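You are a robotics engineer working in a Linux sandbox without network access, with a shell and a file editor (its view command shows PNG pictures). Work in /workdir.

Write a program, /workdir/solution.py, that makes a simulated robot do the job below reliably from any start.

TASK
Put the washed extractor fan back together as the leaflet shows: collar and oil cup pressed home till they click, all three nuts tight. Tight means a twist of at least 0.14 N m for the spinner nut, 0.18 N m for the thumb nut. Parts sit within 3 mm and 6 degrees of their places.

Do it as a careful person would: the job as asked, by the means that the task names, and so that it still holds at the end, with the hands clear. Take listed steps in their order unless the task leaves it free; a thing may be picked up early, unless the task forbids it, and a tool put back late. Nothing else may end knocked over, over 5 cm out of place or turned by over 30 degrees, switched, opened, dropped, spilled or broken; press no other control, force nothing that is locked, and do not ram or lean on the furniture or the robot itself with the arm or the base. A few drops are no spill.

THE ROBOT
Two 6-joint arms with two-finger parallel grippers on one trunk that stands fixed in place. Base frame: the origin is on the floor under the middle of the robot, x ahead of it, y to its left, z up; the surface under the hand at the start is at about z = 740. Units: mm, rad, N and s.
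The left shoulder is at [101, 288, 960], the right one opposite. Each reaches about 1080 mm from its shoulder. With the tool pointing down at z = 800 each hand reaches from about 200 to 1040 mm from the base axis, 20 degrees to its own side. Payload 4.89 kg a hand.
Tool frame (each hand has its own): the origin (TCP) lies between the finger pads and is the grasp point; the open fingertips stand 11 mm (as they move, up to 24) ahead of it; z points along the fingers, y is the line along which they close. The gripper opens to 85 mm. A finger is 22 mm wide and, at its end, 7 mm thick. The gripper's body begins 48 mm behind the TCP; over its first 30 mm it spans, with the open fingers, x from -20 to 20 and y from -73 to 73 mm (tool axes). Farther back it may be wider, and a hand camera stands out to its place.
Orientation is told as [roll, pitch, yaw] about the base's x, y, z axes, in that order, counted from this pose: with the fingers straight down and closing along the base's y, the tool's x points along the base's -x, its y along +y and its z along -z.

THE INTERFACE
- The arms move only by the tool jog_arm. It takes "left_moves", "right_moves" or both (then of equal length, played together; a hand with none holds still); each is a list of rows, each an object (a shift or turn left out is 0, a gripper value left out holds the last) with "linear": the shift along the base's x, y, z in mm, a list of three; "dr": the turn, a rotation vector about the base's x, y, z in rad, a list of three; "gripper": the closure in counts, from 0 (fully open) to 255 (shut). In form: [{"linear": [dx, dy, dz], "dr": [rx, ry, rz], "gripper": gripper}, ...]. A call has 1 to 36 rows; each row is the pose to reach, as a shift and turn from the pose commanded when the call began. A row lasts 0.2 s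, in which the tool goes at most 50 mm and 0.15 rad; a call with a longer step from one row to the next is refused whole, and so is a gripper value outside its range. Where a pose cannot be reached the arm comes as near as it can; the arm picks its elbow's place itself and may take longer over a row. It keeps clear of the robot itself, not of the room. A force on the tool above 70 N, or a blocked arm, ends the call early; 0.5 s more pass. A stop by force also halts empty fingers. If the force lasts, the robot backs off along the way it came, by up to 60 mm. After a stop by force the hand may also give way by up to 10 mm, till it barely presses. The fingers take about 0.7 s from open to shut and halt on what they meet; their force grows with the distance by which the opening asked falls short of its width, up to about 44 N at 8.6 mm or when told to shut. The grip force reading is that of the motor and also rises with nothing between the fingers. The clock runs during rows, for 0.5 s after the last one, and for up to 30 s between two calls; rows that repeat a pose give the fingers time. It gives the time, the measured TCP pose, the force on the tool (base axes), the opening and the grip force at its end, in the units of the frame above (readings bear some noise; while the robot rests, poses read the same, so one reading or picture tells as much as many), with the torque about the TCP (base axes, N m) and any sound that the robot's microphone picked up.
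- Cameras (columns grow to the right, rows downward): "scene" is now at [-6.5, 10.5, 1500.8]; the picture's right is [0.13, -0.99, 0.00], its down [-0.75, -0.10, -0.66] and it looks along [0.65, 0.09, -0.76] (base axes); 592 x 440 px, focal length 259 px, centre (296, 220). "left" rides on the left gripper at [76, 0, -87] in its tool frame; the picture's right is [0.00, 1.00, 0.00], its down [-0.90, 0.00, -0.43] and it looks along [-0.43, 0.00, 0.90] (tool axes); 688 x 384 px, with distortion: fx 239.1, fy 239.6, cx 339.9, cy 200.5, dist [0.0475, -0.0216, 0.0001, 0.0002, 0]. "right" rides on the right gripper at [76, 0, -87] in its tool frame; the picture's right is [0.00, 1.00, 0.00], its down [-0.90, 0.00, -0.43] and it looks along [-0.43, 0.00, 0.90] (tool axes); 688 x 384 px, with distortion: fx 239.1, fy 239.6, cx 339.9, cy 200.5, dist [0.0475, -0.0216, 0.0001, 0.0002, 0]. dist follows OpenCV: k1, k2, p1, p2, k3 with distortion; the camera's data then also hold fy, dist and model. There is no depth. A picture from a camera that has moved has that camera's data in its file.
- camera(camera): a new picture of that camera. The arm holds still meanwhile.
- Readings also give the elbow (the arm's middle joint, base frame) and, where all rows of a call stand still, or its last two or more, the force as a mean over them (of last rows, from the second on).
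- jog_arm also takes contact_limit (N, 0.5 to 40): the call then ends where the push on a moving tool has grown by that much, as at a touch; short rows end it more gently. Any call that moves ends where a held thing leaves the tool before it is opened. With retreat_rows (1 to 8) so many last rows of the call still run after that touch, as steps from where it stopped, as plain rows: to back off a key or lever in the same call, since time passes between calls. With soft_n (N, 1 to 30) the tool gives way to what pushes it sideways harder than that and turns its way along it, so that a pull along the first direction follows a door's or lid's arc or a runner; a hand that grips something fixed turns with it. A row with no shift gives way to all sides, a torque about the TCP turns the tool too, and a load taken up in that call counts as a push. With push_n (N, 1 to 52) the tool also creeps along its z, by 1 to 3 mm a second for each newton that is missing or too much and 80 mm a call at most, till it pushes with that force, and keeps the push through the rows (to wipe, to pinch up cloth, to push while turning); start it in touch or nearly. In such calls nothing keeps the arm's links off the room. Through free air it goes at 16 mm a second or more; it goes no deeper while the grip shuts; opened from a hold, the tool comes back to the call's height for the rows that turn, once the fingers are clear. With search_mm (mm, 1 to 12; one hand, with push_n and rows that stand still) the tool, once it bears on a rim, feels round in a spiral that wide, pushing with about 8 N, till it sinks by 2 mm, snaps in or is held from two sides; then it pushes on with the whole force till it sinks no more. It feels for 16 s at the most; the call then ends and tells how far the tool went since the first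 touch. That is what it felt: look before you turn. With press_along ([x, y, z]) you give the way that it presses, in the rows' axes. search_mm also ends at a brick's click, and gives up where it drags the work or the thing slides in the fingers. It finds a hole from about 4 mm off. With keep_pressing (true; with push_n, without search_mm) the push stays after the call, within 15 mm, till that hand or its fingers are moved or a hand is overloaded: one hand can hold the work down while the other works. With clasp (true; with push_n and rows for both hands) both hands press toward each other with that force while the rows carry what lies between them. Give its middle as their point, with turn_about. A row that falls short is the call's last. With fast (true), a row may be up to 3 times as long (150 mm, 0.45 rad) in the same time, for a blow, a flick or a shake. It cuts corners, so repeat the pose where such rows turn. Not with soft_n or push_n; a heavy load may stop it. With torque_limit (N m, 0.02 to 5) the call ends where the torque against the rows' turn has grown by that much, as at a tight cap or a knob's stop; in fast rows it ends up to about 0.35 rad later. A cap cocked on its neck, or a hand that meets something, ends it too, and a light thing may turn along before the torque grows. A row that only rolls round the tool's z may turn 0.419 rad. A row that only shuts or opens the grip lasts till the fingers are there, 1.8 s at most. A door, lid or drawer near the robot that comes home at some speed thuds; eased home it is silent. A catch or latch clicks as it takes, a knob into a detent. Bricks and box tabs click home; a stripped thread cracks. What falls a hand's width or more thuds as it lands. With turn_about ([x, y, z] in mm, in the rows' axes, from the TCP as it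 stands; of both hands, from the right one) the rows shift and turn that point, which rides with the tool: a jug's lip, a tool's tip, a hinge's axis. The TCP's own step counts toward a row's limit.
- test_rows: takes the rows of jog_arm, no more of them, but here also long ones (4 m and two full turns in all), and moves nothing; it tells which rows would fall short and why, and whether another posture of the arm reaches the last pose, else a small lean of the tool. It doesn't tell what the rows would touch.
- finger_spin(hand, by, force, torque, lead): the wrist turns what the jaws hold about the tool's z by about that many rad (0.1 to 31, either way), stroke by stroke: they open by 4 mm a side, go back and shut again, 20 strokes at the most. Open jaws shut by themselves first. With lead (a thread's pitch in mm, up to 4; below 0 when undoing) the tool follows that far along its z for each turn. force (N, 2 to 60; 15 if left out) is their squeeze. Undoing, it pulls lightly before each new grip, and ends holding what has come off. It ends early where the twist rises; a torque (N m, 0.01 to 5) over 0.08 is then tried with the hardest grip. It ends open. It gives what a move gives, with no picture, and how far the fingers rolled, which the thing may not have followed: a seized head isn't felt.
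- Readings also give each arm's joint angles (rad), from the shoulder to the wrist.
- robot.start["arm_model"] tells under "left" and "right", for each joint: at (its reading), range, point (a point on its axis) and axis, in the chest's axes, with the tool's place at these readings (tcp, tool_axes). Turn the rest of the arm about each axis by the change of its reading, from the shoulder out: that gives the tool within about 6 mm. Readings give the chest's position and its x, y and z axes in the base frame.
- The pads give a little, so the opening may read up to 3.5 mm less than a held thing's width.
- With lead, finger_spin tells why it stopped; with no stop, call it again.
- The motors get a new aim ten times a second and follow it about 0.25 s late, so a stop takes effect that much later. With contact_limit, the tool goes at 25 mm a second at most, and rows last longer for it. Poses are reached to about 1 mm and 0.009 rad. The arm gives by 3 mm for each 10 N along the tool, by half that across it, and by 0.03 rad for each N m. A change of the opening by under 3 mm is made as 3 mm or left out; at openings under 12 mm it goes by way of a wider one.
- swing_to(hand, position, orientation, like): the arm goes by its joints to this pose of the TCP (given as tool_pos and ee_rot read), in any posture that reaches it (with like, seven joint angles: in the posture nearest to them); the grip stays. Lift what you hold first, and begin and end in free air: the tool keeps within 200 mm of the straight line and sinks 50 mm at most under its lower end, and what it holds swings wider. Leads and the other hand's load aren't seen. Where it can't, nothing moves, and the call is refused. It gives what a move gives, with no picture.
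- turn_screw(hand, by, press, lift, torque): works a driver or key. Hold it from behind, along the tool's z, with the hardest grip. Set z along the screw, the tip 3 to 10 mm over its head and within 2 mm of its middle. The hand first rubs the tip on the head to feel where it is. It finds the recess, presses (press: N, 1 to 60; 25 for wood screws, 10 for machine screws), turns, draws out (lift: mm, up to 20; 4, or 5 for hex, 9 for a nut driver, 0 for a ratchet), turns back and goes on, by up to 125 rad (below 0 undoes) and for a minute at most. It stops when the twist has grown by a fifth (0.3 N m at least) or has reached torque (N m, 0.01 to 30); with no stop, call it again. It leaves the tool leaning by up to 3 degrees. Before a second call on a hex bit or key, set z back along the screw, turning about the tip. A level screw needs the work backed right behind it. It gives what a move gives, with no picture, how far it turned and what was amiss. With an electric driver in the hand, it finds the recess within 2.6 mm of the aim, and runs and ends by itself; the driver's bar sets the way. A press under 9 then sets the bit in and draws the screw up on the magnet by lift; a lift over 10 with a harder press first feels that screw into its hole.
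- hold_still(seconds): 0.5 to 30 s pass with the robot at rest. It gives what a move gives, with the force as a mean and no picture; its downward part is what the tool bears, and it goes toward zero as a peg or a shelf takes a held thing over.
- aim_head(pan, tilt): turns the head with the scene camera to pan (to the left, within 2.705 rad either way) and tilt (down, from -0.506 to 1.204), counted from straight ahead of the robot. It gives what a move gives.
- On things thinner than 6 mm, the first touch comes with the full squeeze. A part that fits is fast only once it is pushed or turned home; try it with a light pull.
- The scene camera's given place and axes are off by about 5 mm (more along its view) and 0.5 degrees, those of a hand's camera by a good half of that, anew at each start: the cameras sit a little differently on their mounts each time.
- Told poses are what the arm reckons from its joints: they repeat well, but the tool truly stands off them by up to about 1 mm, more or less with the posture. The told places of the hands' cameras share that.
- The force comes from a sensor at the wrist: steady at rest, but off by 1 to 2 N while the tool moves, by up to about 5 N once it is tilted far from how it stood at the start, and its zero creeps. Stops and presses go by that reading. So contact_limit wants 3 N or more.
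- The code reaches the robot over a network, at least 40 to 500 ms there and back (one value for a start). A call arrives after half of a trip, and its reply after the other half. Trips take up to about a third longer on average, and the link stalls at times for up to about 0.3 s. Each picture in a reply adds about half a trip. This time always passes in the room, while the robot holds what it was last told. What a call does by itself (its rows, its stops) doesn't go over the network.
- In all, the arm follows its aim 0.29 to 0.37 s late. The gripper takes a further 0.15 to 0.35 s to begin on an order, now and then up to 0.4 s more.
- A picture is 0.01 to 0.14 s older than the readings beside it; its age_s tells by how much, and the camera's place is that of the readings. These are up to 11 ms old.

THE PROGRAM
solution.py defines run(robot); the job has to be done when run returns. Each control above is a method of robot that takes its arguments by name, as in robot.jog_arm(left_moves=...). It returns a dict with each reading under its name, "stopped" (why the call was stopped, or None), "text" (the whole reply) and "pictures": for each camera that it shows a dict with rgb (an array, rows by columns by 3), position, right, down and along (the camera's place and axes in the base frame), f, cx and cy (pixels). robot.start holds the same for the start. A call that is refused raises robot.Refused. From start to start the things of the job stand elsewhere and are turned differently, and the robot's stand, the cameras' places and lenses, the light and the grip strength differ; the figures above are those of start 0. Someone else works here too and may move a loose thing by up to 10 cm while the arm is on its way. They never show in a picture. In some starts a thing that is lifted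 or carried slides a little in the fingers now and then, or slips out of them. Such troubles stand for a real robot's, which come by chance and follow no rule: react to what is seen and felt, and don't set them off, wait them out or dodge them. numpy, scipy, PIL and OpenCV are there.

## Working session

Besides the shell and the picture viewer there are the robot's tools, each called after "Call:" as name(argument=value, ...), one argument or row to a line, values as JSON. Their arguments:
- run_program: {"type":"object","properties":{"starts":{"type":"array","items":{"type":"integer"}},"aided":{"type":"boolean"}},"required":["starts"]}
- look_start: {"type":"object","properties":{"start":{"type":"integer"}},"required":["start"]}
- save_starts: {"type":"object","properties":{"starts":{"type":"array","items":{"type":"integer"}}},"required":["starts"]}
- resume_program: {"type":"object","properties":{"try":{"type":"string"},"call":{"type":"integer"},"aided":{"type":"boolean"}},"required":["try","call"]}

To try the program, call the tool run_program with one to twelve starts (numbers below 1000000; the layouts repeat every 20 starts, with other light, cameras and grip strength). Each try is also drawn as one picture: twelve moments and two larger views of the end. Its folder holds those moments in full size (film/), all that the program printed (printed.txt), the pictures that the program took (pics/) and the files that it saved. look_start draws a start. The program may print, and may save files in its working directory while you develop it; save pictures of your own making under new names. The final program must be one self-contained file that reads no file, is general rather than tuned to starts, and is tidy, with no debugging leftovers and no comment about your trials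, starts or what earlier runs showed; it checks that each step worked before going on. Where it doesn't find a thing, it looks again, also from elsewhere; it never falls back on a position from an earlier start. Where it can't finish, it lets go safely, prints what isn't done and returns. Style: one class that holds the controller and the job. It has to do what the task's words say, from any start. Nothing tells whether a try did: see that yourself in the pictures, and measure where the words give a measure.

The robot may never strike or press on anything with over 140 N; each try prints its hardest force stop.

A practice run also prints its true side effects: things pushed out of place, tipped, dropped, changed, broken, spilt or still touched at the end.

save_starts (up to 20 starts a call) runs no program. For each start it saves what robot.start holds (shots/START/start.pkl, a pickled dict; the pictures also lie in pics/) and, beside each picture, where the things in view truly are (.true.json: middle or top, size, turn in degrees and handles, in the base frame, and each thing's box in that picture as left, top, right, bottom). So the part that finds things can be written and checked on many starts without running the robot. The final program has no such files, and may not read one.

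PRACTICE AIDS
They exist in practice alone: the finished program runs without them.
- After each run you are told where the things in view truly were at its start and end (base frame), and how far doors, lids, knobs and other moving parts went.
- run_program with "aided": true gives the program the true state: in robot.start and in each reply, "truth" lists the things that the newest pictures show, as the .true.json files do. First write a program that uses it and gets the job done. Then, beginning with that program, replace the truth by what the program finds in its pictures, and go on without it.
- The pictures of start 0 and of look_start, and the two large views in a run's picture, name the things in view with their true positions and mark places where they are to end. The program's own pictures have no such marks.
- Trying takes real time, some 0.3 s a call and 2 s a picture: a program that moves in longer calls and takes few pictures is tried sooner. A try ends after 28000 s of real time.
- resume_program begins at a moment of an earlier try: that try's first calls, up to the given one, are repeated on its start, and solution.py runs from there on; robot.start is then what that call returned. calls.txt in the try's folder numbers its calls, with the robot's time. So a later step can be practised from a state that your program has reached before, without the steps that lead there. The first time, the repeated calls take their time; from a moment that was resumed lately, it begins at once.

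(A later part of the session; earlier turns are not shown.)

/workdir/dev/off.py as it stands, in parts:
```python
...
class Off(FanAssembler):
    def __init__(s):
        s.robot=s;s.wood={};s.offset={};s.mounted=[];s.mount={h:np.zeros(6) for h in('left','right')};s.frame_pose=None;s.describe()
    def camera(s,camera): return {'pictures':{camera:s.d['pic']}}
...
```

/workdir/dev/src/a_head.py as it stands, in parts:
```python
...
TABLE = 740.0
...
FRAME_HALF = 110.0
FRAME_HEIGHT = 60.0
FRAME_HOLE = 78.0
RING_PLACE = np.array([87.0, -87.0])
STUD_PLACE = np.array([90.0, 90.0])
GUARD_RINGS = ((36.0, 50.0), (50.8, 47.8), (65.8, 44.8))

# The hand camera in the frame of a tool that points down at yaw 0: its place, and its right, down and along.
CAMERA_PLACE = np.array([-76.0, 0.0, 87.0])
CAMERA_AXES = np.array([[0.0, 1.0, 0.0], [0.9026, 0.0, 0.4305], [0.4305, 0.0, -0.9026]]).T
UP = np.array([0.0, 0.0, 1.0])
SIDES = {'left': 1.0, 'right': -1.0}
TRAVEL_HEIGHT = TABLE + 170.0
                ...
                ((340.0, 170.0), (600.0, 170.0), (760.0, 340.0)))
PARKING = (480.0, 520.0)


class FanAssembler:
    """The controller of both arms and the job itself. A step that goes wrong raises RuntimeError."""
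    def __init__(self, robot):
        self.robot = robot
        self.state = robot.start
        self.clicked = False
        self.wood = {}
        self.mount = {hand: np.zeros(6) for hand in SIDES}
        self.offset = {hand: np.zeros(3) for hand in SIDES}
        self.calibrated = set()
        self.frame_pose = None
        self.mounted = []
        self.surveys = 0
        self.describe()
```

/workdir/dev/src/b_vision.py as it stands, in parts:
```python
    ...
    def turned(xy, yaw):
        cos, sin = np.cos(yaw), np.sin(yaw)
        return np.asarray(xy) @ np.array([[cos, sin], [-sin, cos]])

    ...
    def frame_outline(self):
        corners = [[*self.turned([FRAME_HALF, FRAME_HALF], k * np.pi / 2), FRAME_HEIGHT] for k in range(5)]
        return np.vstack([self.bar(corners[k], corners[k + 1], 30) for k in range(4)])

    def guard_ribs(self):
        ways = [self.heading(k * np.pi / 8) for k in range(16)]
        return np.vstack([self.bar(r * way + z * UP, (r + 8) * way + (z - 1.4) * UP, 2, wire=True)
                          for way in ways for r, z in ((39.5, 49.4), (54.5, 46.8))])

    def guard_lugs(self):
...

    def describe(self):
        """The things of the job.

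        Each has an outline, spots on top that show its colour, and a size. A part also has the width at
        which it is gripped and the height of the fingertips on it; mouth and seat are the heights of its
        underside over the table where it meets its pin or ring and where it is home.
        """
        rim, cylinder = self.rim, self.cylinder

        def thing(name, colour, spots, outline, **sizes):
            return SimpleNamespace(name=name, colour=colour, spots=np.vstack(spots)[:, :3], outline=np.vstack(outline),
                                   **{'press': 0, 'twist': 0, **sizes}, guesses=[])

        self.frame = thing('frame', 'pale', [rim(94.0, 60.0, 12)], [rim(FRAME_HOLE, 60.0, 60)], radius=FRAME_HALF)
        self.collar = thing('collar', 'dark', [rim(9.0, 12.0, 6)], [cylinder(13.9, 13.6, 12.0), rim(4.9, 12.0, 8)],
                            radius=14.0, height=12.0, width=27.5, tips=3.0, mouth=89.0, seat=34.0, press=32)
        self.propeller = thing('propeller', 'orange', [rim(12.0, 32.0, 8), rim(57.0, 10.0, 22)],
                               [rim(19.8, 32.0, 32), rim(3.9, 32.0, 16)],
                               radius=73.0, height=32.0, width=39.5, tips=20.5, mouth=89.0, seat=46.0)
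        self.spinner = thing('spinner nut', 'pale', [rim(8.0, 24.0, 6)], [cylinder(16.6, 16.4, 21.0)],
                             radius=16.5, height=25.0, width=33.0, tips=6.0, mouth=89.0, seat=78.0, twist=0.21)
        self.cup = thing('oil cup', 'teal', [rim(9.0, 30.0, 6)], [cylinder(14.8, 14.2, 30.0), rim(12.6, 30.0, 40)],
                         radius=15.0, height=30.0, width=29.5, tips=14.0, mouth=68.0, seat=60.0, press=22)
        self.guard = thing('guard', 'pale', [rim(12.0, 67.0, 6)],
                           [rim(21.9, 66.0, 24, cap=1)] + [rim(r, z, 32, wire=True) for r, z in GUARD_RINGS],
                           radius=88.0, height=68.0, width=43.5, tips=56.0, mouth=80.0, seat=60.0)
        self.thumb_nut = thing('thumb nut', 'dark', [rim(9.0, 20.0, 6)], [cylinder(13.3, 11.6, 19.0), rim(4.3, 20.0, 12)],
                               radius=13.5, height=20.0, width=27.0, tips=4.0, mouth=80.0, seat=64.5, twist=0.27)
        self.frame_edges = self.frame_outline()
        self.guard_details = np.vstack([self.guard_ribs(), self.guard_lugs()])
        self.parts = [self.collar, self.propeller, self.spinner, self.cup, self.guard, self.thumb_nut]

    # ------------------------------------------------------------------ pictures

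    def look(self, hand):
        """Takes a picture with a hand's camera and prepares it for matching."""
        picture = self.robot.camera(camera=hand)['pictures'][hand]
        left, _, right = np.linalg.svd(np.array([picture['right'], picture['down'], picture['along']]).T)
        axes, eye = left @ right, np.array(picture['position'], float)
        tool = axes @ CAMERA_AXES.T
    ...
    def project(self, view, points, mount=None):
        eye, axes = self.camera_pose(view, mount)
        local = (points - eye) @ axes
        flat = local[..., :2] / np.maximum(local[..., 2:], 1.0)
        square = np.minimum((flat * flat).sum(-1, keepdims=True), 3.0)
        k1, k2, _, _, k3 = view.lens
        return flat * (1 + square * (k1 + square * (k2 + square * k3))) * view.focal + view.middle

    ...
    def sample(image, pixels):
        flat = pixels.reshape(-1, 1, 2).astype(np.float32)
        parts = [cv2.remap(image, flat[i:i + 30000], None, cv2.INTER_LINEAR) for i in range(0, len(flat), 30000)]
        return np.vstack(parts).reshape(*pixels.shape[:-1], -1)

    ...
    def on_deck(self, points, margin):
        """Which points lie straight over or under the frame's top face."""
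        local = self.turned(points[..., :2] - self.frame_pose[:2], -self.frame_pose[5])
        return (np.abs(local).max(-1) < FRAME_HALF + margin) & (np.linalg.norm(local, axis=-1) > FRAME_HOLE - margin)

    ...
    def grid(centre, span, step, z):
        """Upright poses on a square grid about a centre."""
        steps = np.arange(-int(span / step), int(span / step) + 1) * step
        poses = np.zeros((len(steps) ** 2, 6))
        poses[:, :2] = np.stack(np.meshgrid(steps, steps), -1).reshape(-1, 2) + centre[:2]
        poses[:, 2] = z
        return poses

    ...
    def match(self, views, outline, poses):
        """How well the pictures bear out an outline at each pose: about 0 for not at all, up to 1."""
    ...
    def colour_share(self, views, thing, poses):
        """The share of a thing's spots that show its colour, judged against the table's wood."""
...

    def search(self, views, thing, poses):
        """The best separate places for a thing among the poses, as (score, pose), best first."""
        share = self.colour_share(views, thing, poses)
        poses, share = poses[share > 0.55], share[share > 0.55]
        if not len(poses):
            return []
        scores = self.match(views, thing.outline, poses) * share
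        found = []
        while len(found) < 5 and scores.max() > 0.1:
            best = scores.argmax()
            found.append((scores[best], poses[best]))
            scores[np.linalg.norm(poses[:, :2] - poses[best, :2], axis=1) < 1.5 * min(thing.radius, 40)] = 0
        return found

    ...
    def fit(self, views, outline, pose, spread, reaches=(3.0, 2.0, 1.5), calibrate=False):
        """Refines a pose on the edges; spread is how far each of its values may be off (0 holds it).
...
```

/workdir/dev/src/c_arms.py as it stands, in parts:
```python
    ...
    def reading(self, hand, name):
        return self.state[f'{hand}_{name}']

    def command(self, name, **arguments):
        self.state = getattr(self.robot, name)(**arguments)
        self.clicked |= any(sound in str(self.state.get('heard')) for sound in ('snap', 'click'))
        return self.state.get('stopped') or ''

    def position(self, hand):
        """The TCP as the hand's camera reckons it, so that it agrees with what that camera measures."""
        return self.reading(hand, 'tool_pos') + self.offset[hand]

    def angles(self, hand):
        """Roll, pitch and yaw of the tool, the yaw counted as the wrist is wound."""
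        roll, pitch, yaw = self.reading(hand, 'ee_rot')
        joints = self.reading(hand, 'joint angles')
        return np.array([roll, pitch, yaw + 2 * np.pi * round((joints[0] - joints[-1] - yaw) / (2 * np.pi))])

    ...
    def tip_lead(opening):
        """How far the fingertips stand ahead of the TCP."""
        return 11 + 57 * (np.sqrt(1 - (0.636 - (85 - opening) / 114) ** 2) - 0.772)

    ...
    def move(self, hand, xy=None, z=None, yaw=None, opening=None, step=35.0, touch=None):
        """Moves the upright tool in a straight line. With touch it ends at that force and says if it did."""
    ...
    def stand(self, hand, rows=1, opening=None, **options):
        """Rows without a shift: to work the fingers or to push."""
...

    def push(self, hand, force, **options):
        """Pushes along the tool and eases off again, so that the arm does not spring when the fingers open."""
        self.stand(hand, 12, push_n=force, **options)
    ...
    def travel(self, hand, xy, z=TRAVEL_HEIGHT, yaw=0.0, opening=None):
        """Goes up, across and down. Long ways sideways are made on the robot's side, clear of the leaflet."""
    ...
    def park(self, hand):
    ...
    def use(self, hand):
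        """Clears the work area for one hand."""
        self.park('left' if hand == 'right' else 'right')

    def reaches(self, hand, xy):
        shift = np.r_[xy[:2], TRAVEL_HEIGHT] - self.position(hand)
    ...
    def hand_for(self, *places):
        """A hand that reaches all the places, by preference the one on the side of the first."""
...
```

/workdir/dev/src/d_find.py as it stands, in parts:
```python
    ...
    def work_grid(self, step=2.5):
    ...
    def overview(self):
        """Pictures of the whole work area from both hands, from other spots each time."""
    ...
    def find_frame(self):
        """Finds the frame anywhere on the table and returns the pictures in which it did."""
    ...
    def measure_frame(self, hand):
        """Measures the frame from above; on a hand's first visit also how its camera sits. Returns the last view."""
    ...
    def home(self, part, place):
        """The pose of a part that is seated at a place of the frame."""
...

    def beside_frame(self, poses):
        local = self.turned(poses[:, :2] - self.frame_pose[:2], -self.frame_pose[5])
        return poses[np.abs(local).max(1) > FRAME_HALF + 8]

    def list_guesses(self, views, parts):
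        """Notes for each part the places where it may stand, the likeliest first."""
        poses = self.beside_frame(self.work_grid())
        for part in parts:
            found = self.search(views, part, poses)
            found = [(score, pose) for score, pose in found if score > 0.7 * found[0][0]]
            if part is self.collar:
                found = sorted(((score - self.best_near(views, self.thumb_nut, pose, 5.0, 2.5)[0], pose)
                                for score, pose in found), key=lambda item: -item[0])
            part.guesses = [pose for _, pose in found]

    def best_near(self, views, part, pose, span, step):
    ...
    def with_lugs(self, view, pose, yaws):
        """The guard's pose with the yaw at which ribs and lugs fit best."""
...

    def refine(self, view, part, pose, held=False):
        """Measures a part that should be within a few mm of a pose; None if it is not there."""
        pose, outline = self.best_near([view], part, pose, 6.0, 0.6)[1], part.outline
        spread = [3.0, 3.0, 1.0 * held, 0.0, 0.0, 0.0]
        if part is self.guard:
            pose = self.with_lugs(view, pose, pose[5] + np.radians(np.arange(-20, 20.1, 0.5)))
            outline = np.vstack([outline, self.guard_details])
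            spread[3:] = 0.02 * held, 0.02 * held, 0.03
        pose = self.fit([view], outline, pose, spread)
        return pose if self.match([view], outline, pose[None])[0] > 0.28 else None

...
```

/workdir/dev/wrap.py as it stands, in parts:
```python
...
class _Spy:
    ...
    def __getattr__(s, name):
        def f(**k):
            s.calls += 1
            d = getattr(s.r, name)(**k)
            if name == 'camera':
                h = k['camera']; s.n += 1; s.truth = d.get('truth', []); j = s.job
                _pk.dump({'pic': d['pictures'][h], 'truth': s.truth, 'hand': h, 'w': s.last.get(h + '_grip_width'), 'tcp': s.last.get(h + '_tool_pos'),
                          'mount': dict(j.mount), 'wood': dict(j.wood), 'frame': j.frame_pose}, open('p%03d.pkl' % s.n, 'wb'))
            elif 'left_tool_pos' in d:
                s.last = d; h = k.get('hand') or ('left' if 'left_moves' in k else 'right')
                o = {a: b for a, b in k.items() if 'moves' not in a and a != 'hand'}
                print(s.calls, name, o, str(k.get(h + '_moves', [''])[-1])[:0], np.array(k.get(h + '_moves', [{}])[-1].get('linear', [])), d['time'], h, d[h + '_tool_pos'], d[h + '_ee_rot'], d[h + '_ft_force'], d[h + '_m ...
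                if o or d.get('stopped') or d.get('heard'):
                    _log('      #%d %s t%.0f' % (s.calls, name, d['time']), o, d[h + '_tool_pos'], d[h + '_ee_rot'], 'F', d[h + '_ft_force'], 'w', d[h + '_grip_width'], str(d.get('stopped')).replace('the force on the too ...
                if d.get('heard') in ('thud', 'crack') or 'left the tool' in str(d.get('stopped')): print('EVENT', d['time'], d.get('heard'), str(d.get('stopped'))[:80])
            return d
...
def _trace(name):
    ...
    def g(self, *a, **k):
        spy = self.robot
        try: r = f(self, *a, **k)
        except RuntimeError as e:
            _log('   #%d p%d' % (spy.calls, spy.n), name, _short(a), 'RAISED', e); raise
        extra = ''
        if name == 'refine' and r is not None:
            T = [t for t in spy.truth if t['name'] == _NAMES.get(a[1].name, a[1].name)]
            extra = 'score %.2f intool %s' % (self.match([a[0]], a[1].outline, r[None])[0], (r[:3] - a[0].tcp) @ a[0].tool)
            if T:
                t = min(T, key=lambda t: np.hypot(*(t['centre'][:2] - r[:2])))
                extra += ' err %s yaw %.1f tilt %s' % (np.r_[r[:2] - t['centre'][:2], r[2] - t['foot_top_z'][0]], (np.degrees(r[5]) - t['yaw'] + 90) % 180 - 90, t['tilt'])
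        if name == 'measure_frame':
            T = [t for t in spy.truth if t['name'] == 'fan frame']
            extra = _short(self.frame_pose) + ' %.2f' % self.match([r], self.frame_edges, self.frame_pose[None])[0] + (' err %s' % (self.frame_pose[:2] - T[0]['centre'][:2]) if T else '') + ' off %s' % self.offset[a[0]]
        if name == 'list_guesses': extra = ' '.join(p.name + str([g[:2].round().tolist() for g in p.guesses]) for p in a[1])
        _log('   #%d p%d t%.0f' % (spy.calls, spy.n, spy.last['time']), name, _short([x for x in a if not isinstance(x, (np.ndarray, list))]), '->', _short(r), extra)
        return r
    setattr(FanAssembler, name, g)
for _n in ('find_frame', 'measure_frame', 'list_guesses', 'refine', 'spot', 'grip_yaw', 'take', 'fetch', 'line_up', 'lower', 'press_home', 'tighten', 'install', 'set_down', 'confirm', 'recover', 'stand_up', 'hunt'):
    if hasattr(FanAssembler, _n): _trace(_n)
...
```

```bash
cd /workdir/dev && python - <<'E'
import re
def sub(f,a,b,n=1):
    s=open(f).read();assert s.count(a)>=1,(f,a);open(f,'w').write(s.replace(a,b) if n==0 else s.replace(a,b,n))
f='src/b_vision.py'
s=open(f).read()
i=s.index('    def describe(self):');j=s.index("    # ------------------------------------------------------------------ pictures")
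s=s[:i]+'''    def describe(self):
        """The things of the job.

        Each has an outline, spots on top that show its colour, and a size. A part also has the width at
        which it is gripped and the height of the fingertips on it. mouth, caught and seat are heights of its
        underside over the table: at the tip of its pin or ring, once it is surely on, and when it is home.
        """
        rim, cylinder = self.rim, self.cylinder

        def thing(name, colour, spots, outline, **sizes):
            return SimpleNamespace(name=name, colour=colour, spots=np.vstack(spots)[:, :3], outline=np.vstack(outline),
                                   guesses=[], **{'bore': 0, 'press': 0, 'twist': 0, **sizes})

        self.frame = thing(
            'frame', 'pale', [rim(94.0, 60.0, 12)], [rim(FRAME_HOLE, 60.0, 60)], radius=FRAME_HALF)
        self.collar = thing(
            'collar', 'dark', [rim(9.0, 12.0, 6)], [cylinder(13.9, 13.6, 12.0), rim(4.9, 12.0, 8)],
            radius=14.0, height=12.0, bore=4.9, width=27.5, tips=3.0, mouth=89.0, caught=42.0, seat=34.0, press=32)
        self.propeller = thing(
            'propeller', 'orange', [rim(12.0, 32.0, 8), rim(57.0, 10.0, 22)], [rim(19.8, 32.0, 32), rim(3.9, 32.0, 16)],
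            radius=73.0, height=32.0, width=39.5, tips=20.5, mouth=89.0, caught=49.0, seat=46.0)
        self.spinner = thing(
            'spinner nut', 'pale', [rim(8.0, 24.0, 6)], [cylinder(16.6, 16.4, 21.0)],
            radius=16.5, height=25.0, width=33.0, tips=6.0, mouth=89.0, caught=87.5, seat=78.0, twist=0.21)
        self.cup = thing(
            'oil cup', 'teal', [rim(9.0, 30.0, 6)], [cylinder(14.8, 14.2, 30.0), rim(12.6, 30.0, 40)],
            radius=15.0, height=30.0, width=29.5, tips=14.0, mouth=68.0, caught=65.0, seat=60.0, press=22)
        self.guard = thing(
            'guard', 'pale', [rim(12.0, 67.0, 6)],
            [rim(21.9, 66.0, 24, cap=1)] + [rim(radius, z, 32, wire=True) for radius, z in GUARD_RINGS],
            radius=88.0, height=68.0, width=43.5, tips=56.0, mouth=78.5, caught=63.0, seat=60.0)
        self.thumb_nut = thing(
            'thumb nut', 'dark', [rim(9.0, 20.0, 6)], [cylinder(13.3, 11.6, 19.0), rim(4.3, 20.0, 12)],
            radius=13.5, height=20.0, bore=4.3, width=27.0, tips=4.0, mouth=78.5, caught=75.5, seat=64.5, twist=0.27)
        self.frame_edges = self.frame_outline()
        self.guard_details = np.vstack([self.guard_ribs(), self.guard_lugs()])
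        self.parts = [self.collar, self.propeller, self.spinner, self.cup, self.guard, self.thumb_nut]

'''+s[j:]
s=s.replace('''    def search(self, views, thing, poses):''','''    def round_top(self, view, part, poses, radius, count):
        """The brightness round a circle on a part's top, for each of the upright poses."""
        points = poses[:, None, :3] + self.rim(radius, part.height, count)[:, :3]
        return self.sample(view.smooth, self.project(view, points)).mean(-1)

    def is_fluted(self, view, part, pose):
        """Whether a top, seen from close by, shows the flutes of a thumb nut."""
        ring = np.mean([self.round_top(view, part, pose[None], radius, 96)[0] for radius in (7, 8, 9, 10)], 0)
        return abs(np.fft.rfft(ring)[NUT_FLUTES]) / 48 > 0.013

    def search(self, views, thing, poses):''')
open(f,'w').write(s)
sub('src/a_head.py',"\n\n# The hand camera","\nNUT_FLUTES = 13\nTHREAD_PITCH = 1.25\n\n# The hand camera")
sub('src/a_head.py',"        self.mounted = []\n","        self.mounted = []\n        self.hand = 'left'\n        self.origin = None\n")
sub('src/c_arms.py',"        self.park('left' if hand == 'right' else 'right')\n","        self.park('left' if hand == 'right' else 'right')\n        self.hand = hand\n")

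f='src/d_find.py'
s=open(f).read()
i=s.index('    def refine(')
s=s[:i]+'''    def refine(self, view, part, pose):
        """Measures a part that should be within a few mm of a pose; None if it is not there."""
        if part.bore:
            poses = self.grid(pose, 6.0, 0.2, pose[2])
            inner, outer = (self.round_top(view, part, poses, part.bore + gap, 16) for gap in (-1.0, 1.2))
            best = (outer - inner).mean(1).argmax()
            return poses[best] if np.median(outer[best] - inner[best]) > 0.3 else None
        pose, outline = self.best_near([view], part, pose, 6.0, 0.6)[1], part.outline
        if part is self.guard:
            pose = self.with_lugs(view, pose, pose[5] + np.radians(np.arange(-20, 20.1, 0.5)))
            outline = np.vstack([outline, self.guard_details])
        pose = self.fit([view], outline, pose, [3.0, 3.0, 0.0, 0.0, 0.0, 0.03 * (part is self.guard)])
        return pose if self.match([view], outline, pose[None])[0] > 0.28 else None

    def spot(self, hand, part, guess):
        """Looks down on a guess and returns the pose of the part nearest to it, or None."""
        self.travel(hand, guess, opening=part.width + 18)
        view = self.look(hand)
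        found = self.search([view], part, self.resting(part, self.grid(guess, 120.0, 1.25, TABLE)))
        found = [pose for score, pose in found if score > max(0.28, 0.6 * found[0][0])]
        if not found:
            return None
        pose = min(found, key=lambda pose: np.linalg.norm(pose[:2] - guess[:2]))
        if part is self.guard:
            pose = self.with_lugs(view, pose, np.radians(np.arange(0, 180, 0.75)))
        return self.refine(view, part, pose)

    def seen_on(self, hand, part, place):
        """Whether a part is seen on its pin or ring."""
        goal = self.home(part, place)
        self.travel(hand, goal, max(goal[2] + part.height + 60, TRAVEL_HEIGHT - 30), opening=part.width + 18)
        view = self.look(hand)
        poses = np.vstack([self.grid(goal, 1.5, 0.5, z) for z in TABLE + np.arange(part.seat - 1, part.caught)])
        scores = self.match([view], part.outline, poses)
        self.debug = (scores.max(), poses[scores.argmax()] - goal, self.colour_share([view], part, poses[[scores.argmax()]]))
        return scores.max() > 0.28
'''
s=s.replace('''    def beside_frame(self, poses):
        local = self.turned(poses[:, :2] - self.frame_pose[:2], -self.frame_pose[5])
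        return poses[np.abs(local).max(1) > FRAME_HALF + 8]
''','''    def resting(self, part, poses):
        """Those of the poses at which a loose part can stand, set on the table or on the frame's top."""
        ground = self.skyline(poses[:, :2], 0.0)
        free = self.skyline(poses[:, :2], 10.0) == ground
        free &= (ground == TABLE) | self.on_deck(poses, 0.0) & (ground == TABLE + FRAME_HEIGHT)
        if part is self.collar:
            for pose in self.not_collar:
                free &= np.linalg.norm(poses[:, :2] - pose[:2], axis=1) > 20
        return np.column_stack([poses[:, :2], ground, poses[:, 3:]])[free]
''')
s=s.replace('''        poses = self.beside_frame(self.work_grid())
        for part in parts:
            found = self.search(views, part, poses)
''','''        for part in parts:
            found = self.search(views, part, self.resting(part, self.work_grid()))
''')
s=s.replace('''            part.guesses = [pose for _, pose in found]
''','''            part.guesses = [pose for _, pose in found]
''')
open(f,'w').write(s)
sub('src/a_head.py',"        self.origin = None\n","        self.origin = None\n        self.not_collar = []\n")
E
cat > src/e_job.py <<'E'
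    # ------------------------------------------------------------------ room for the hand

    def skyline(self, points, margin, loose=()):
        """The height of the fan, and of some loose parts with their poses, within a margin of each point."""
        local = self.turned(points - self.frame_pose[:2], -self.frame_pose[5])
        heights = TABLE + FRAME_HEIGHT * (np.abs(local).max(-1) < FRAME_HALF + margin)
        posts = [(self.home(part, place)[:2], radius, TABLE + part.mouth) for part, place, radius in
                 ((self.collar, SHAFT_PLACE, 4), (self.cup, RING_PLACE, 20),
                  (self.guard, STUD_PLACE, 4), (self.guard, -STUD_PLACE, 4))]
        for part, pose in [(part, self.home(part, place)) for part, place in self.mounted] + list(loose):
            tiers = TIERS.get(part.name, [(part.radius, part.height)])
            posts += [(pose[:2], radius, pose[2] + top) for radius, top in tiers]
        for centre, radius, top in posts:
            heights = np.maximum(heights, top * (np.linalg.norm(points - centre, axis=-1) < radius + margin))
        return heights

    def loose_parts(self, but):
        """The parts that are thought to stand about, with their poses, but for one at a pose."""
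        return [(part, pose) for part in self.parts for pose in part.guesses[:3 if part is self.thumb_nut else 1]
                if np.linalg.norm(pose[:2] - but[:2]) > 15]

    def room(self, part, pose, yaw):
        """The gap in mm, up to 14, between other things and the open hand that is about to grip a part."""
        opening = part.width + 18
        body = [(x, side * min(opening / 2 + 8 + 0.5 * max(rise - 12, 0), 73) * share, rise)
                for rise in range(0, 91, 10) for x in np.array([-1, 0, 1]) * (11 if rise < 35 else 20)
                for side in (-1, 1) for share in (0.7, 1.0)]
        body += [(CAMERA_PLACE[0] + x, y, CAMERA_PLACE[2]) for x in (-22, 0, 22) for y in (-25, 0, 25)]
        body = np.array(body)
        points, heights = pose[:2] + self.turned(body[:, :2], yaw), pose[2] + part.tips + body[:, 2]
        loose = self.loose_parts(pose)
        return 2 * sum((self.skyline(points, margin, loose) < heights).all() for margin in range(0, 13, 2))

    def guard_turn(self, pose):
        """The least turn that brings the guard's lugs over the studs."""
        return (self.frame_pose[5] - pose[5] + np.pi / 2) % np.pi - np.pi / 2

    def grip_yaw(self, part, pose):
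        """The yaw nearest to straight ahead that leaves the hand room. For the guard it splits the turn."""
        if part is self.guard:
            half = self.guard_turn(pose) / 2
            return (self.frame_pose[5] - half + np.pi / 4) % (np.pi / 2) - np.pi / 4 - half
        return max(np.radians(np.arange(-110, 111, 5)), key=lambda yaw: self.room(part, pose, yaw) - abs(yaw))

    def free_spot(self, part):
        """A bare spot on the table between the robot and the fan, which both hands reach."""
        poses = self.grid(HANDOVER, 150.0, 10.0, TABLE)
        loose = self.loose_parts(self.origin)
        room = sum(self.skyline(poses[:, :2], part.radius + margin, loose) == TABLE for margin in range(0, 61, 10))
        return poses[(room - np.linalg.norm(poses[:, :2] - HANDOVER, axis=1) / 300).argmax()]

    # ------------------------------------------------------------------ handling

    def reach_of(self, part):
        """The height of the TCP over the underside of a gripped part."""
        return part.tips + self.tip_lead(part.width)

    def holds(self, hand, part):
        return abs(self.reading(hand, 'grip_width') - part.width) < 3.5

    def grip(self, hand, part):
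        self.stand(hand, opening=0)
        if not self.holds(hand, part):
            raise RuntimeError(f'the fingers missed the {part.name}')

    def let_go(self, hand, part):
        self.stand(hand, opening=part.width + 16)
        self.move(hand, z=TRAVEL_HEIGHT, step=20.0)

    def take(self, hand, part, pose):
        """Comes down on a part, looking on the way, and grips it. Returns False if it is not there after all."""
        yaw = self.grip_yaw(part, pose)
        grip_z = pose[2] + self.reach_of(part)
        self.travel(hand, pose, yaw=yaw, opening=part.width + 18)
        self.move(hand, pose, grip_z + part.height - part.tips + 12, yaw, step=20.0)
        for last in (False, True):
            view = self.look(hand)
            pose = self.refine(view, part, pose)
            if pose is None:
                return False
            if last and part is self.collar and self.is_fluted(view, part, pose):
                self.not_collar.append(pose)
                return False
            touched = self.move(hand, pose, grip_z, yaw, step=4.0, touch=None if last else 6)
            if touched and self.position(hand)[2] > grip_z + 2:
                return False
        self.grip(hand, part)
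        self.origin = pose
        return True

    def fetch(self, part, place):
        """Finds a part and grips it with a hand that also reaches its place. Returns that hand."""
        for _ in range(10):
            if not part.guesses:
                self.list_guesses(self.overview(), [part])
                continue
            guess = part.guesses.pop(0)
            hand = self.hand_for(guess, self.home(part, place)) or self.hand_for(guess)
            if hand is None:
                continue
            self.measure_frame(hand)
            for _ in range(3):
                guess = self.spot(hand, part, guess)
                if guess is None or not self.reaches(hand, guess):
                    break
                if self.take(hand, part, guess):
                    if self.reaches(hand, self.home(part, place)):
                        return hand
                    self.set_down(hand, part, self.free_spot(part))
                    break
        raise RuntimeError(f'the {part.name} was not found')

    def carry(self, hand, part, xy, yaw):
        """Takes a gripped part over everything on the table to above a point."""
        clear = max(self.collar.mouth, *(done.seat + done.height for done, _ in self.mounted), 0) + 10
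        self.travel(hand, xy, TABLE + clear + self.reach_of(part), yaw)

    def set_down(self, hand, part, pose):
        """Stands a gripped part on the table, where it is to be fetched again."""
        yaw = self.grip_yaw(part, pose) if part is not self.guard else self.gripped_at
        self.carry(hand, part, pose, yaw)
        self.move(hand, z=TABLE + self.reach_of(part) + 15, step=20.0)
        self.move(hand, z=TABLE + self.reach_of(part) - 4, step=4.0, touch=5)
        self.let_go(hand, part)
        part.guesses.insert(0, pose)

    def line_up(self, hand, part, goal, twist):
        """Brings a gripped part, as the camera sees it, to just over its pin or ring.

        twist is the part's yaw in the fingers.
        """
        height = TABLE + part.mouth + 4 + self.reach_of(part)
        self.move(hand, goal, height, step=8.0)
        for _ in range(4):
            view = self.look(hand)
            yaw = self.angles(hand)[2]
            pose = self.refine(view, part, np.r_[view.tcp - self.reach_of(part) * UP, 0, 0, yaw + twist])
            if pose is None or not self.holds(hand, part) or np.linalg.norm(pose[:2] - view.tcp[:2]) > 4:
                raise RuntimeError(f'the {part.name} does not sit well in the fingers')
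            twist = pose[5] - yaw
            turn = self.guard_turn(pose) if part is self.guard else 0.0
            miss = goal[:2] - pose[:2]
            if np.linalg.norm(miss) < 0.5 and abs(turn) < 0.005:
                break
            self.move(hand, view.tcp[:2] + miss, view.tcp[2], yaw + turn, step=3.0)

    def lower(self, hand, part):
        """Lowers a lined-up part until it bears on its seat, its catch or its thread."""
        def caught():
            return self.position(hand)[2] - self.reach_of(part) < TABLE + part.caught

        self.move(hand, z=TABLE + part.seat + self.reach_of(part) - 2, step=4.0, touch=5)
        if not caught():
            self.push(hand, 10, search_mm=5)
        if not caught() or not self.holds(hand, part):
            raise RuntimeError(f'the {part.name} did not go on')

    def press_home(self, hand, part):
        for extra in (0, 6, 12):
            self.push(hand, part.press + extra)
            if self.clicked:
                return
        raise RuntimeError(f'the {part.name} did not click')

    def tighten(self, hand, part):
        self.stand(hand, 5, push_n=5)
        for _ in range(5):
            stopped = self.command('finger_spin', hand=hand, by=31, force=15, torque=part.twist, lead=THREAD_PITCH)
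            if 'twist' in stopped:
                return
            if 'nothing' in stopped:
                break
        raise RuntimeError(f'the {part.name} did not come tight')

    def recover(self, part):
        """After a mishap, puts down what the hand still holds, or notes where it lost the part."""
        hand = self.hand
        if self.holds(hand, part):
            self.set_down(hand, part, self.origin if self.origin[2] == TABLE else self.free_spot(part))
        else:
            part.guesses.insert(0, np.r_[self.position(hand)[:2], TABLE, 0, 0, 0])
            self.let_go(hand, part)

    # ------------------------------------------------------------------ the job

    def mount_part(self, part, place):
        hand = self.fetch(part, place)
        goal = self.home(part, place)
        self.gripped_at = yaw = self.angles(hand)[2]
        self.carry(hand, part, goal, yaw + self.guard_turn(self.origin) if part is self.guard else 0.0)
        self.line_up(hand, part, goal, self.origin[5] - yaw)
        self.clicked = False
        self.lower(hand, part)
        if part.press:
            self.press_home(hand, part)
        if part.twist:
            self.tighten(hand, part)
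        self.let_go(hand, part)
        self.seen_on(hand, part, place)

    def install(self, part, place):
        for _ in range(4):
            try:
                self.mount_part(part, place)
                self.mounted.append((part, place))
                return
            except RuntimeError as trouble:
                print(f'Trying again: {trouble}')
                self.recover(part)
        raise RuntimeError(f'the {part.name} could not be put on')

    def run(self):
        views = self.find_frame()
        for hand in SIDES:
            self.measure_frame(hand)
        self.list_guesses(views, self.parts)
        for part, place in ((self.collar, SHAFT_PLACE), (self.propeller, SHAFT_PLACE), (self.spinner, SHAFT_PLACE),
                            (self.cup, RING_PLACE), (self.guard, SHAFT_PLACE),
                            (self.thumb_nut, STUD_PLACE), (self.thumb_nut, -STUD_PLACE)):
            self.install(part, place)
        for hand in SIDES:
            self.park(hand)


def run(robot):
    FanAssembler(robot).run()
E
python - <<'E'
def sub(f,a,b,n=1):
    s=open(f).read();assert s.count(a)>=1,(f,a);open(f,'w').write(s.replace(a,b,n))
sub('src/a_head.py',"RING_PLACE =","SHAFT_PLACE = np.array([0.0, 0.0])\nRING_PLACE =")
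sub('src/a_head.py',"NUT_FLUTES","TIERS = {'guard': ((24, 68), (68, 53), (79, 42), (88, 25)), 'propeller': ((20, 32), (73, 19))}\nNUT_FLUTES")
sub('src/a_head.py',"PARKING = (480.0, 520.0)","PARKING = (480.0, 520.0)\nHANDOVER = np.array([420.0, 0.0])")
sub('wrap.py',"""        if name == 'list_guesses':""","""        if name == 'seen_on': extra = str(self.debug)
        if name == 'lower': extra = 'foot %.1f' % (self.position(a[0])[2] - self.reach_of(a[1]) - TABLE)
        if name == 'tighten': extra = 'foot %.1f' % (self.position(a[0])[2] - self.reach_of(a[1]) - TABLE)
        if name == 'list_guesses':""")
sub('wrap.py',"'confirm', ","'seen_on', ")
sub('wrap.py',"intool %s' % (self.match([a[0]], a[1].outline, r[None])[0], ","fr %.2f intool %s' % (self.match([a[0]], a[1].outline, r[None])[0], self.match([a[0]], self.frame_edges, self.frame_pose[None])[0], ")
sub('wrap.py',"print('EVENT', d['time'], d.get('heard'), str(d.get('stopped'))[:80])","print('EVENT', s.calls, d['time'], d.get('heard'), str(d.get('stopped'))[:80], d[h + '_tool_pos'])")
sub('off.py',"s.mounted=[];","s.mounted=[];s.not_collar=[];")
E
./build.sh dev
```

```text
(no output)
```

Call:
run_program(
  starts=[0,1,2,3,4,5],
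  aided=true,
)

```text
start 0: the program ran to its end; ended at 701 s after 274 calls; force stops 0; side effects: none; picture: runs/016_start0/film.png
truly, at the start (base frame, mm): fan frame middle [647.0, 122.0, 785.0], turned -97.0 degrees; fan propeller middle [674.0, -232.0, 756.0], turned -38.0 degrees; fan guard middle [757.0, 420.0, 774.0], turned 107.0 degrees; shaft collar middle [673.0, -85.0, 746.0], turned 141.0 degrees; spinner nut middle [546.0, -89.0, 753.0], turned 32.0 degrees; oil cup middle [434.0, 109.0, 755.0], turned 35.0 degrees; thumb nut middle [480.0, 244.0, 750.0], turned 180.0 degrees; thumb nut middle [409.0, 314.0, 750.0], turned 56.0 degrees; brass nut middle [507.0, 610.0, 749.0], turned -90.0 degrees; brass nut middle [587.0, 610.0, 749.0], turned -90.0 degrees; leaflet middle [893.0, 54.0, 873.0], turned -89.0 degrees; cross bar middle [547.0, 680.0, 748.0], turned 0.0 degrees
truly, at the end (base frame, mm): fan frame middle [646.0, 121.0, 785.0], turned -97.0 degrees; fan propeller middle [648.0, 123.0, 802.0], turned -38.0 degrees; fan guard middle [647.0, 121.0, 834.0], turned 83.0 degrees; spinner nut middle [646.0, 121.0, 831.0], turned 39.0 degrees; oil cup middle [550.0, 45.0, 815.0], turned 35.0 degrees; thumb nut middle [725.0, 21.0, 815.0], turned 159.0 degrees; thumb nut middle [310.0, 319.0, 750.0], turned 57.0 degrees; fish cake dish middle [512.0, -560.0, 758.0], turned 30.0 degrees; omelette dish middle [512.0, -475.0, 758.0], turned 110.0 degrees; bean dish middle [597.0, -560.0, 758.0], turned -90.0 degrees; roe dish middle [597.0, -475.0, 758.0], turned -130.0 degrees; chestnut dish middle [512.0, -390.0, 758.0], turned -50.0 degrees; lotus root dish middle [597.0, -390.0, 758.0], turned -170.0 degrees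; kelp dish middle [682.0, -560.0, 758.0], turned 150.0 degrees; pea dish middle [682.0, -475.0, 758.0], turned -10.0 degrees; prawn dish middle [682.0, -390.0, 758.0], turned 70.0 degrees
Trying again: the left hand fell short of its aim
Trying again: the left hand fell short of its aim
Trying again: the left hand fell short of its aim
Trying again: the left hand fell short of its aim
Traceback (most recent call last):
  File "solution.py", line 877, in run
    try: spy.job.run()
         ~~~~~~~~~~~^^
  File "solution.py", line 807, in run
    self.install(part, place)
    ~~~~~~~~~~~~^^^^^^^^^^^^^
  File "solution.py", line 852, in g
    try: r = f(self, *a, **k)
             ~^^^^^^^^^^^^^^^
  File "solution.py", line 797, in install
    raise RuntimeError(f'the {part.name} could not be put on')
RuntimeError: the thumb nut could not be put on

start 1: the program ran to its end; ended at 864 s after 249 calls; force stops 0; side effects: none; picture: runs/016_start1/film.png
truly, at the start (base frame, mm): fan frame middle [643.0, -15.0, 785.0], turned 6.0 degrees; fan propeller middle [656.0, -327.0, 756.0], turned -46.0 degrees; fan guard middle [782.0, 283.0, 774.0], turned -115.0 degrees; shaft collar middle [450.0, -23.0, 746.0], turned -99.0 degrees; spinner nut middle [488.0, -94.0, 753.0], turned -165.0 degrees; oil cup middle [488.0, -196.0, 755.0], turned 113.0 degrees; thumb nut middle [440.0, 83.0, 750.0], turned 13.0 degrees; thumb nut middle [407.0, 166.0, 750.0], turned -52.0 degrees; brass nut middle [587.0, 510.0, 749.0], turned -90.0 degrees; brass nut middle [507.0, 510.0, 749.0], turned -90.0 degrees; leaflet middle [885.0, -125.0, 873.0], turned -88.0 degrees
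truly, at the end (base frame, mm): fan frame middle [643.0, -15.0, 785.0], turned 6.0 degrees; fan propeller middle [645.0, -14.0, 802.0], turned -46.0 degrees; fan guard middle [642.0, -15.0, 834.0], turned -175.0 degrees; spinner nut middle [643.0, -15.0, 831.0], turned -158.0 degrees; oil cup middle [738.0, -93.0, 815.0], turned 112.0 degrees; thumb nut middle [562.0, -113.0, 815.0], turned -11.0 degrees; thumb nut middle [723.0, 83.0, 815.0], turned -72.0 degrees; chestnut dish middle [512.0, -490.0, 758.0], turned -50.0 degrees; omelette dish middle [512.0, -575.0, 758.0], turned 110.0 degrees; brass nut middle [507.0, 510.0, 749.0], turned -90.0 degrees; cross bar middle [547.0, 580.0, 748.0], turned 0.0 degrees; lotus root dish middle [597.0, -490.0, 758.0], turned -170.0 degrees; brass nut middle [587.0, 510.0, 749.0], turned -90.0 degrees; roe dish middle [597.0, -575.0, 758.0], turned -130.0 degrees; fish cake dish middle [512.0, -660.0, 758.0], turned 30.0 degrees; bean dish middle [597.0, -660.0, 758.0], turned -90.0 degrees

start 2: the program ran to its end; ended at 934 s after 294 calls; force stops 0; side effects: none; picture: runs/016_start2/film.png
truly, at the start (base frame, mm): fan frame middle [596.0, 95.0, 785.0], turned -85.0 degrees; fan propeller middle [663.0, -196.0, 756.0], turned -33.0 degrees; fan guard middle [719.0, 361.0, 774.0], turned -83.0 degrees; shaft collar middle [758.0, -29.0, 746.0], turned -107.0 degrees; spinner nut middle [426.0, 89.0, 753.0], turned -75.0 degrees; oil cup middle [404.0, -274.0, 755.0], turned -36.0 degrees; thumb nut middle [464.0, 290.0, 750.0], turned 90.0 degrees; thumb nut middle [362.0, 75.0, 750.0], turned 41.0 degrees; brass nut middle [507.0, 560.0, 749.0], turned -90.0 degrees; brass nut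 middle [587.0, 560.0, 749.0], turned -90.0 degrees; cross bar middle [547.0, 630.0, 748.0], turned 0.0 degrees; radish round middle [422.0, 746.0, 757.0], turned -90.0 degrees
truly, at the end (base frame, mm): fan frame middle [594.0, 95.0, 785.0], turned -84.0 degrees; fan propeller middle [594.0, 92.0, 802.0], turned -167.0 degrees; fan guard middle [593.0, 95.0, 834.0], turned -84.0 degrees; spinner nut middle [594.0, 95.0, 831.0], turned -68.0 degrees; oil cup middle [515.0, 0.0, 815.0], turned -38.0 degrees; thumb nut middle [495.0, 176.0, 815.0], turned 76.0 degrees; thumb nut middle [692.0, 14.0, 815.0], turned 19.0 degrees; omelette dish middle [512.0, -525.0, 758.0], turned 110.0 degrees; brass nut middle [507.0, 560.0, 749.0], turned -90.0 degrees; chestnut dish middle [512.0, -440.0, 758.0], turned -50.0 degrees; fish cake dish middle [512.0, -610.0, 758.0], turned 30.0 degrees; roe dish middle [597.0, -525.0, 758.0], turned -130.0 degrees; brass nut middle [587.0, 560.0, 749.0], turned -90.0 degrees; lotus root dish middle [597.0, -440.0, 758.0], turned -170.0 degrees; bean dish middle [597.0, -610.0, 758.0], turned -90.0 degrees; cross bar middle [547.0, 630.0, 748.0], turned 0.0 degrees
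Trying again: the collar did not click

start 3: the program ran to its end; ended at 966 s after 268 calls; force stops 0; side effects: none; picture: runs/016_start3/film.png
truly, at the start (base frame, mm): fan frame middle [635.0, 54.0, 785.0], turned -80.0 degrees; fan propeller middle [603.0, -262.0, 756.0], turned -29.0 degrees; fan guard middle [751.0, 409.0, 774.0], turned 74.0 degrees; shaft collar middle [428.0, 38.0, 746.0], turned -123.0 degrees; spinner nut middle [429.0, -258.0, 753.0], turned -85.0 degrees; oil cup middle [422.0, 107.0, 755.0], turned -148.0 degrees; thumb nut middle [327.0, 113.0, 750.0], turned 16.0 degrees; thumb nut middle [390.0, 281.0, 750.0], turned 69.0 degrees; brass nut middle [587.0, 560.0, 749.0], turned -90.0 degrees; brass nut middle [507.0, 560.0, 749.0], turned -90.0 degrees; chestnut dish middle [512.0, -440.0, 758.0], turned -50.0 degrees; lotus root dish middle [597.0, -440.0, 758.0], turned -170.0 degrees; leaflet middle [891.0, -13.0, 873.0], turned -87.0 degrees; prawn dish middle [682.0, -440.0, 758.0], turned 70.0 degrees; cross bar middle [547.0, 630.0, 748.0], turned 0.0 degrees
truly, at the end (base frame, mm): fan frame middle [634.0, 55.0, 785.0], turned -80.0 degrees; fan propeller middle [634.0, 52.0, 802.0], turned -168.0 degrees; fan guard middle [634.0, 55.0, 834.0], turned 100.0 degrees; spinner nut middle [634.0, 55.0, 831.0], turned -81.0 degrees; oil cup middle [564.0, -47.0, 815.0], turned -149.0 degrees; thumb nut middle [529.0, 127.0, 815.0], turned 0.0 degrees; thumb nut middle [739.0, -18.0, 815.0], turned 48.0 degrees; omelette dish middle [512.0, -525.0, 758.0], turned 110.0 degrees; brass nut middle [507.0, 560.0, 749.0], turned -90.0 degrees; chestnut dish middle [512.0, -440.0, 758.0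], turned -50.0 degrees; fish cake dish middle [512.0, -610.0, 758.0], turned 30.0 degrees; roe dish middle [597.0, -525.0, 758.0], turned -130.0 degrees; brass nut middle [587.0, 560.0, 749.0], turned -90.0 degrees; lotus root dish middle [597.0, -440.0, 758.0], turned -170.0 degrees; cross bar middle [547.0, 630.0, 748.0], turned 0.0 degrees; bean dish middle [597.0, -610.0, 758.0], turned -90.0 degrees

start 4: the program ran to its end; ended at 891 s after 261 calls; force stops 0; side effects: none; picture: runs/016_start4/film.png
truly, at the start (base frame, mm): fan frame middle [730.0, 57.0, 785.0], turned -83.0 degrees; fan propeller middle [779.0, -290.0, 756.0], turned -93.0 degrees; fan guard middle [699.0, 352.0, 774.0], turned 167.0 degrees; shaft collar middle [613.0, -116.0, 746.0], turned -80.0 degrees; spinner nut middle [580.0, -311.0, 753.0], turned 163.0 degrees; oil cup middle [785.0, -100.0, 755.0], turned 151.0 degrees; thumb nut middle [498.0, 348.0, 750.0], turned 155.0 degrees; thumb nut middle [506.0, 140.0, 750.0], turned -124.0 degrees; brass nut middle [687.0, 560.0, 749.0], turned -90.0 degrees; brass nut middle [607.0, 560.0, 749.0], turned -90.0 degrees; cross bar middle [647.0, 630.0, 748.0], turned 0.0 degrees
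truly, at the end (base frame, mm): fan frame middle [729.0, 58.0, 785.0], turned -83.0 degrees; fan propeller middle [727.0, 56.0, 802.0], turned 135.0 degrees; fan guard middle [729.0, 57.0, 834.0], turned 97.0 degrees; spinner nut middle [729.0, 58.0, 831.0], turned 172.0 degrees; oil cup middle [653.0, -39.0, 815.0], turned -156.0 degrees; thumb nut middle [829.0, -21.0, 815.0], turned 133.0 degrees; thumb nut middle [629.0, 136.0, 815.0], turned -139.0 degrees; omelette dish middle [612.0, -525.0, 758.0], turned 110.0 degrees; brass nut middle [607.0, 560.0, 749.0], turned -90.0 degrees; chestnut dish middle [612.0, -440.0, 758.0], turned -50.0 degrees; fish cake dish middle [612.0, -610.0, 758.0], turned 30.0 degrees; cross bar middle [647.0, 630.0, 748.0], turned 0.0 degrees; roe dish middle [697.0, -525.0, 758.0], turned -130.0 degrees; brass nut middle [687.0, 560.0, 749.0], turned -90.0 degrees; lotus root dish middle [697.0, -440.0, 758.0], turned -170.0 degrees; radish round middle [522.0, 746.0, 757.0], turned -90.0 degrees

start 5: the program ran to its end; ended at 916 s after 255 calls; force stops 0; side effects: none; picture: runs/016_start5/film.png
truly, at the start (base frame, mm): fan frame middle [775.0, 76.0, 785.0], turned 1.0 degrees; fan propeller middle [774.0, -189.0, 756.0], turned 112.0 degrees; fan guard middle [742.0, 368.0, 774.0], turned 80.0 degrees; shaft collar middle [616.0, 187.0, 746.0], turned -54.0 degrees; spinner nut middle [635.0, -261.0, 753.0], turned 31.0 degrees; oil cup middle [641.0, -84.0, 755.0], turned -108.0 degrees; thumb nut middle [626.0, 60.0, 750.0], turned -77.0 degrees; thumb nut middle [509.0, 238.0, 750.0], turned 48.0 degrees; brass nut middle [657.0, 560.0, 749.0], turned -90.0 degrees; chestnut dish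 middle [662.0, -440.0, 758.0], turned -50.0 degrees; brass nut middle [737.0, 560.0, 749.0], turned -90.0 degrees; lotus root dish middle [747.0, -440.0, 758.0], turned -170.0 degrees; cross bar middle [697.0, 630.0, 748.0], turned 0.0 degrees
truly, at the end (base frame, mm): fan frame middle [775.0, 76.0, 785.0], turned 1.0 degrees; fan propeller middle [772.0, 76.0, 802.0], turned 112.0 degrees; fan guard middle [775.0, 77.0, 834.0], turned 1.0 degrees; shaft collar middle [775.0, 76.0, 780.0], turned -48.0 degrees; spinner nut middle [775.0, 76.0, 831.0], turned 34.0 degrees; oil cup middle [863.0, -9.0, 815.0], turned -118.0 degrees; thumb nut middle [687.0, -15.0, 815.0], turned -97.0 degrees; thumb nut middle [863.0, 168.0, 815.0], turned 24.0 degrees; omelette dish middle [662.0, -525.0, 758.0], turned 110.0 degrees; brass nut middle [657.0, 560.0, 749.0], turned -90.0 degrees; chestnut dish middle [662.0, -440.0, 758.0], turned -50.0 degrees; fish cake dish middle [662.0, -610.0, 758.0], turned 30.0 degrees; radish round middle [572.0, 746.0, 757.0], turned -90.0 degrees; cross bar middle [697.0, 630.0, 748.0], turned 0.0 degrees; brass nut middle [737.0, 560.0, 749.0], turned -90.0 degrees; roe dish middle [747.0, -525.0, 758.0], turned -130.0 degrees
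```

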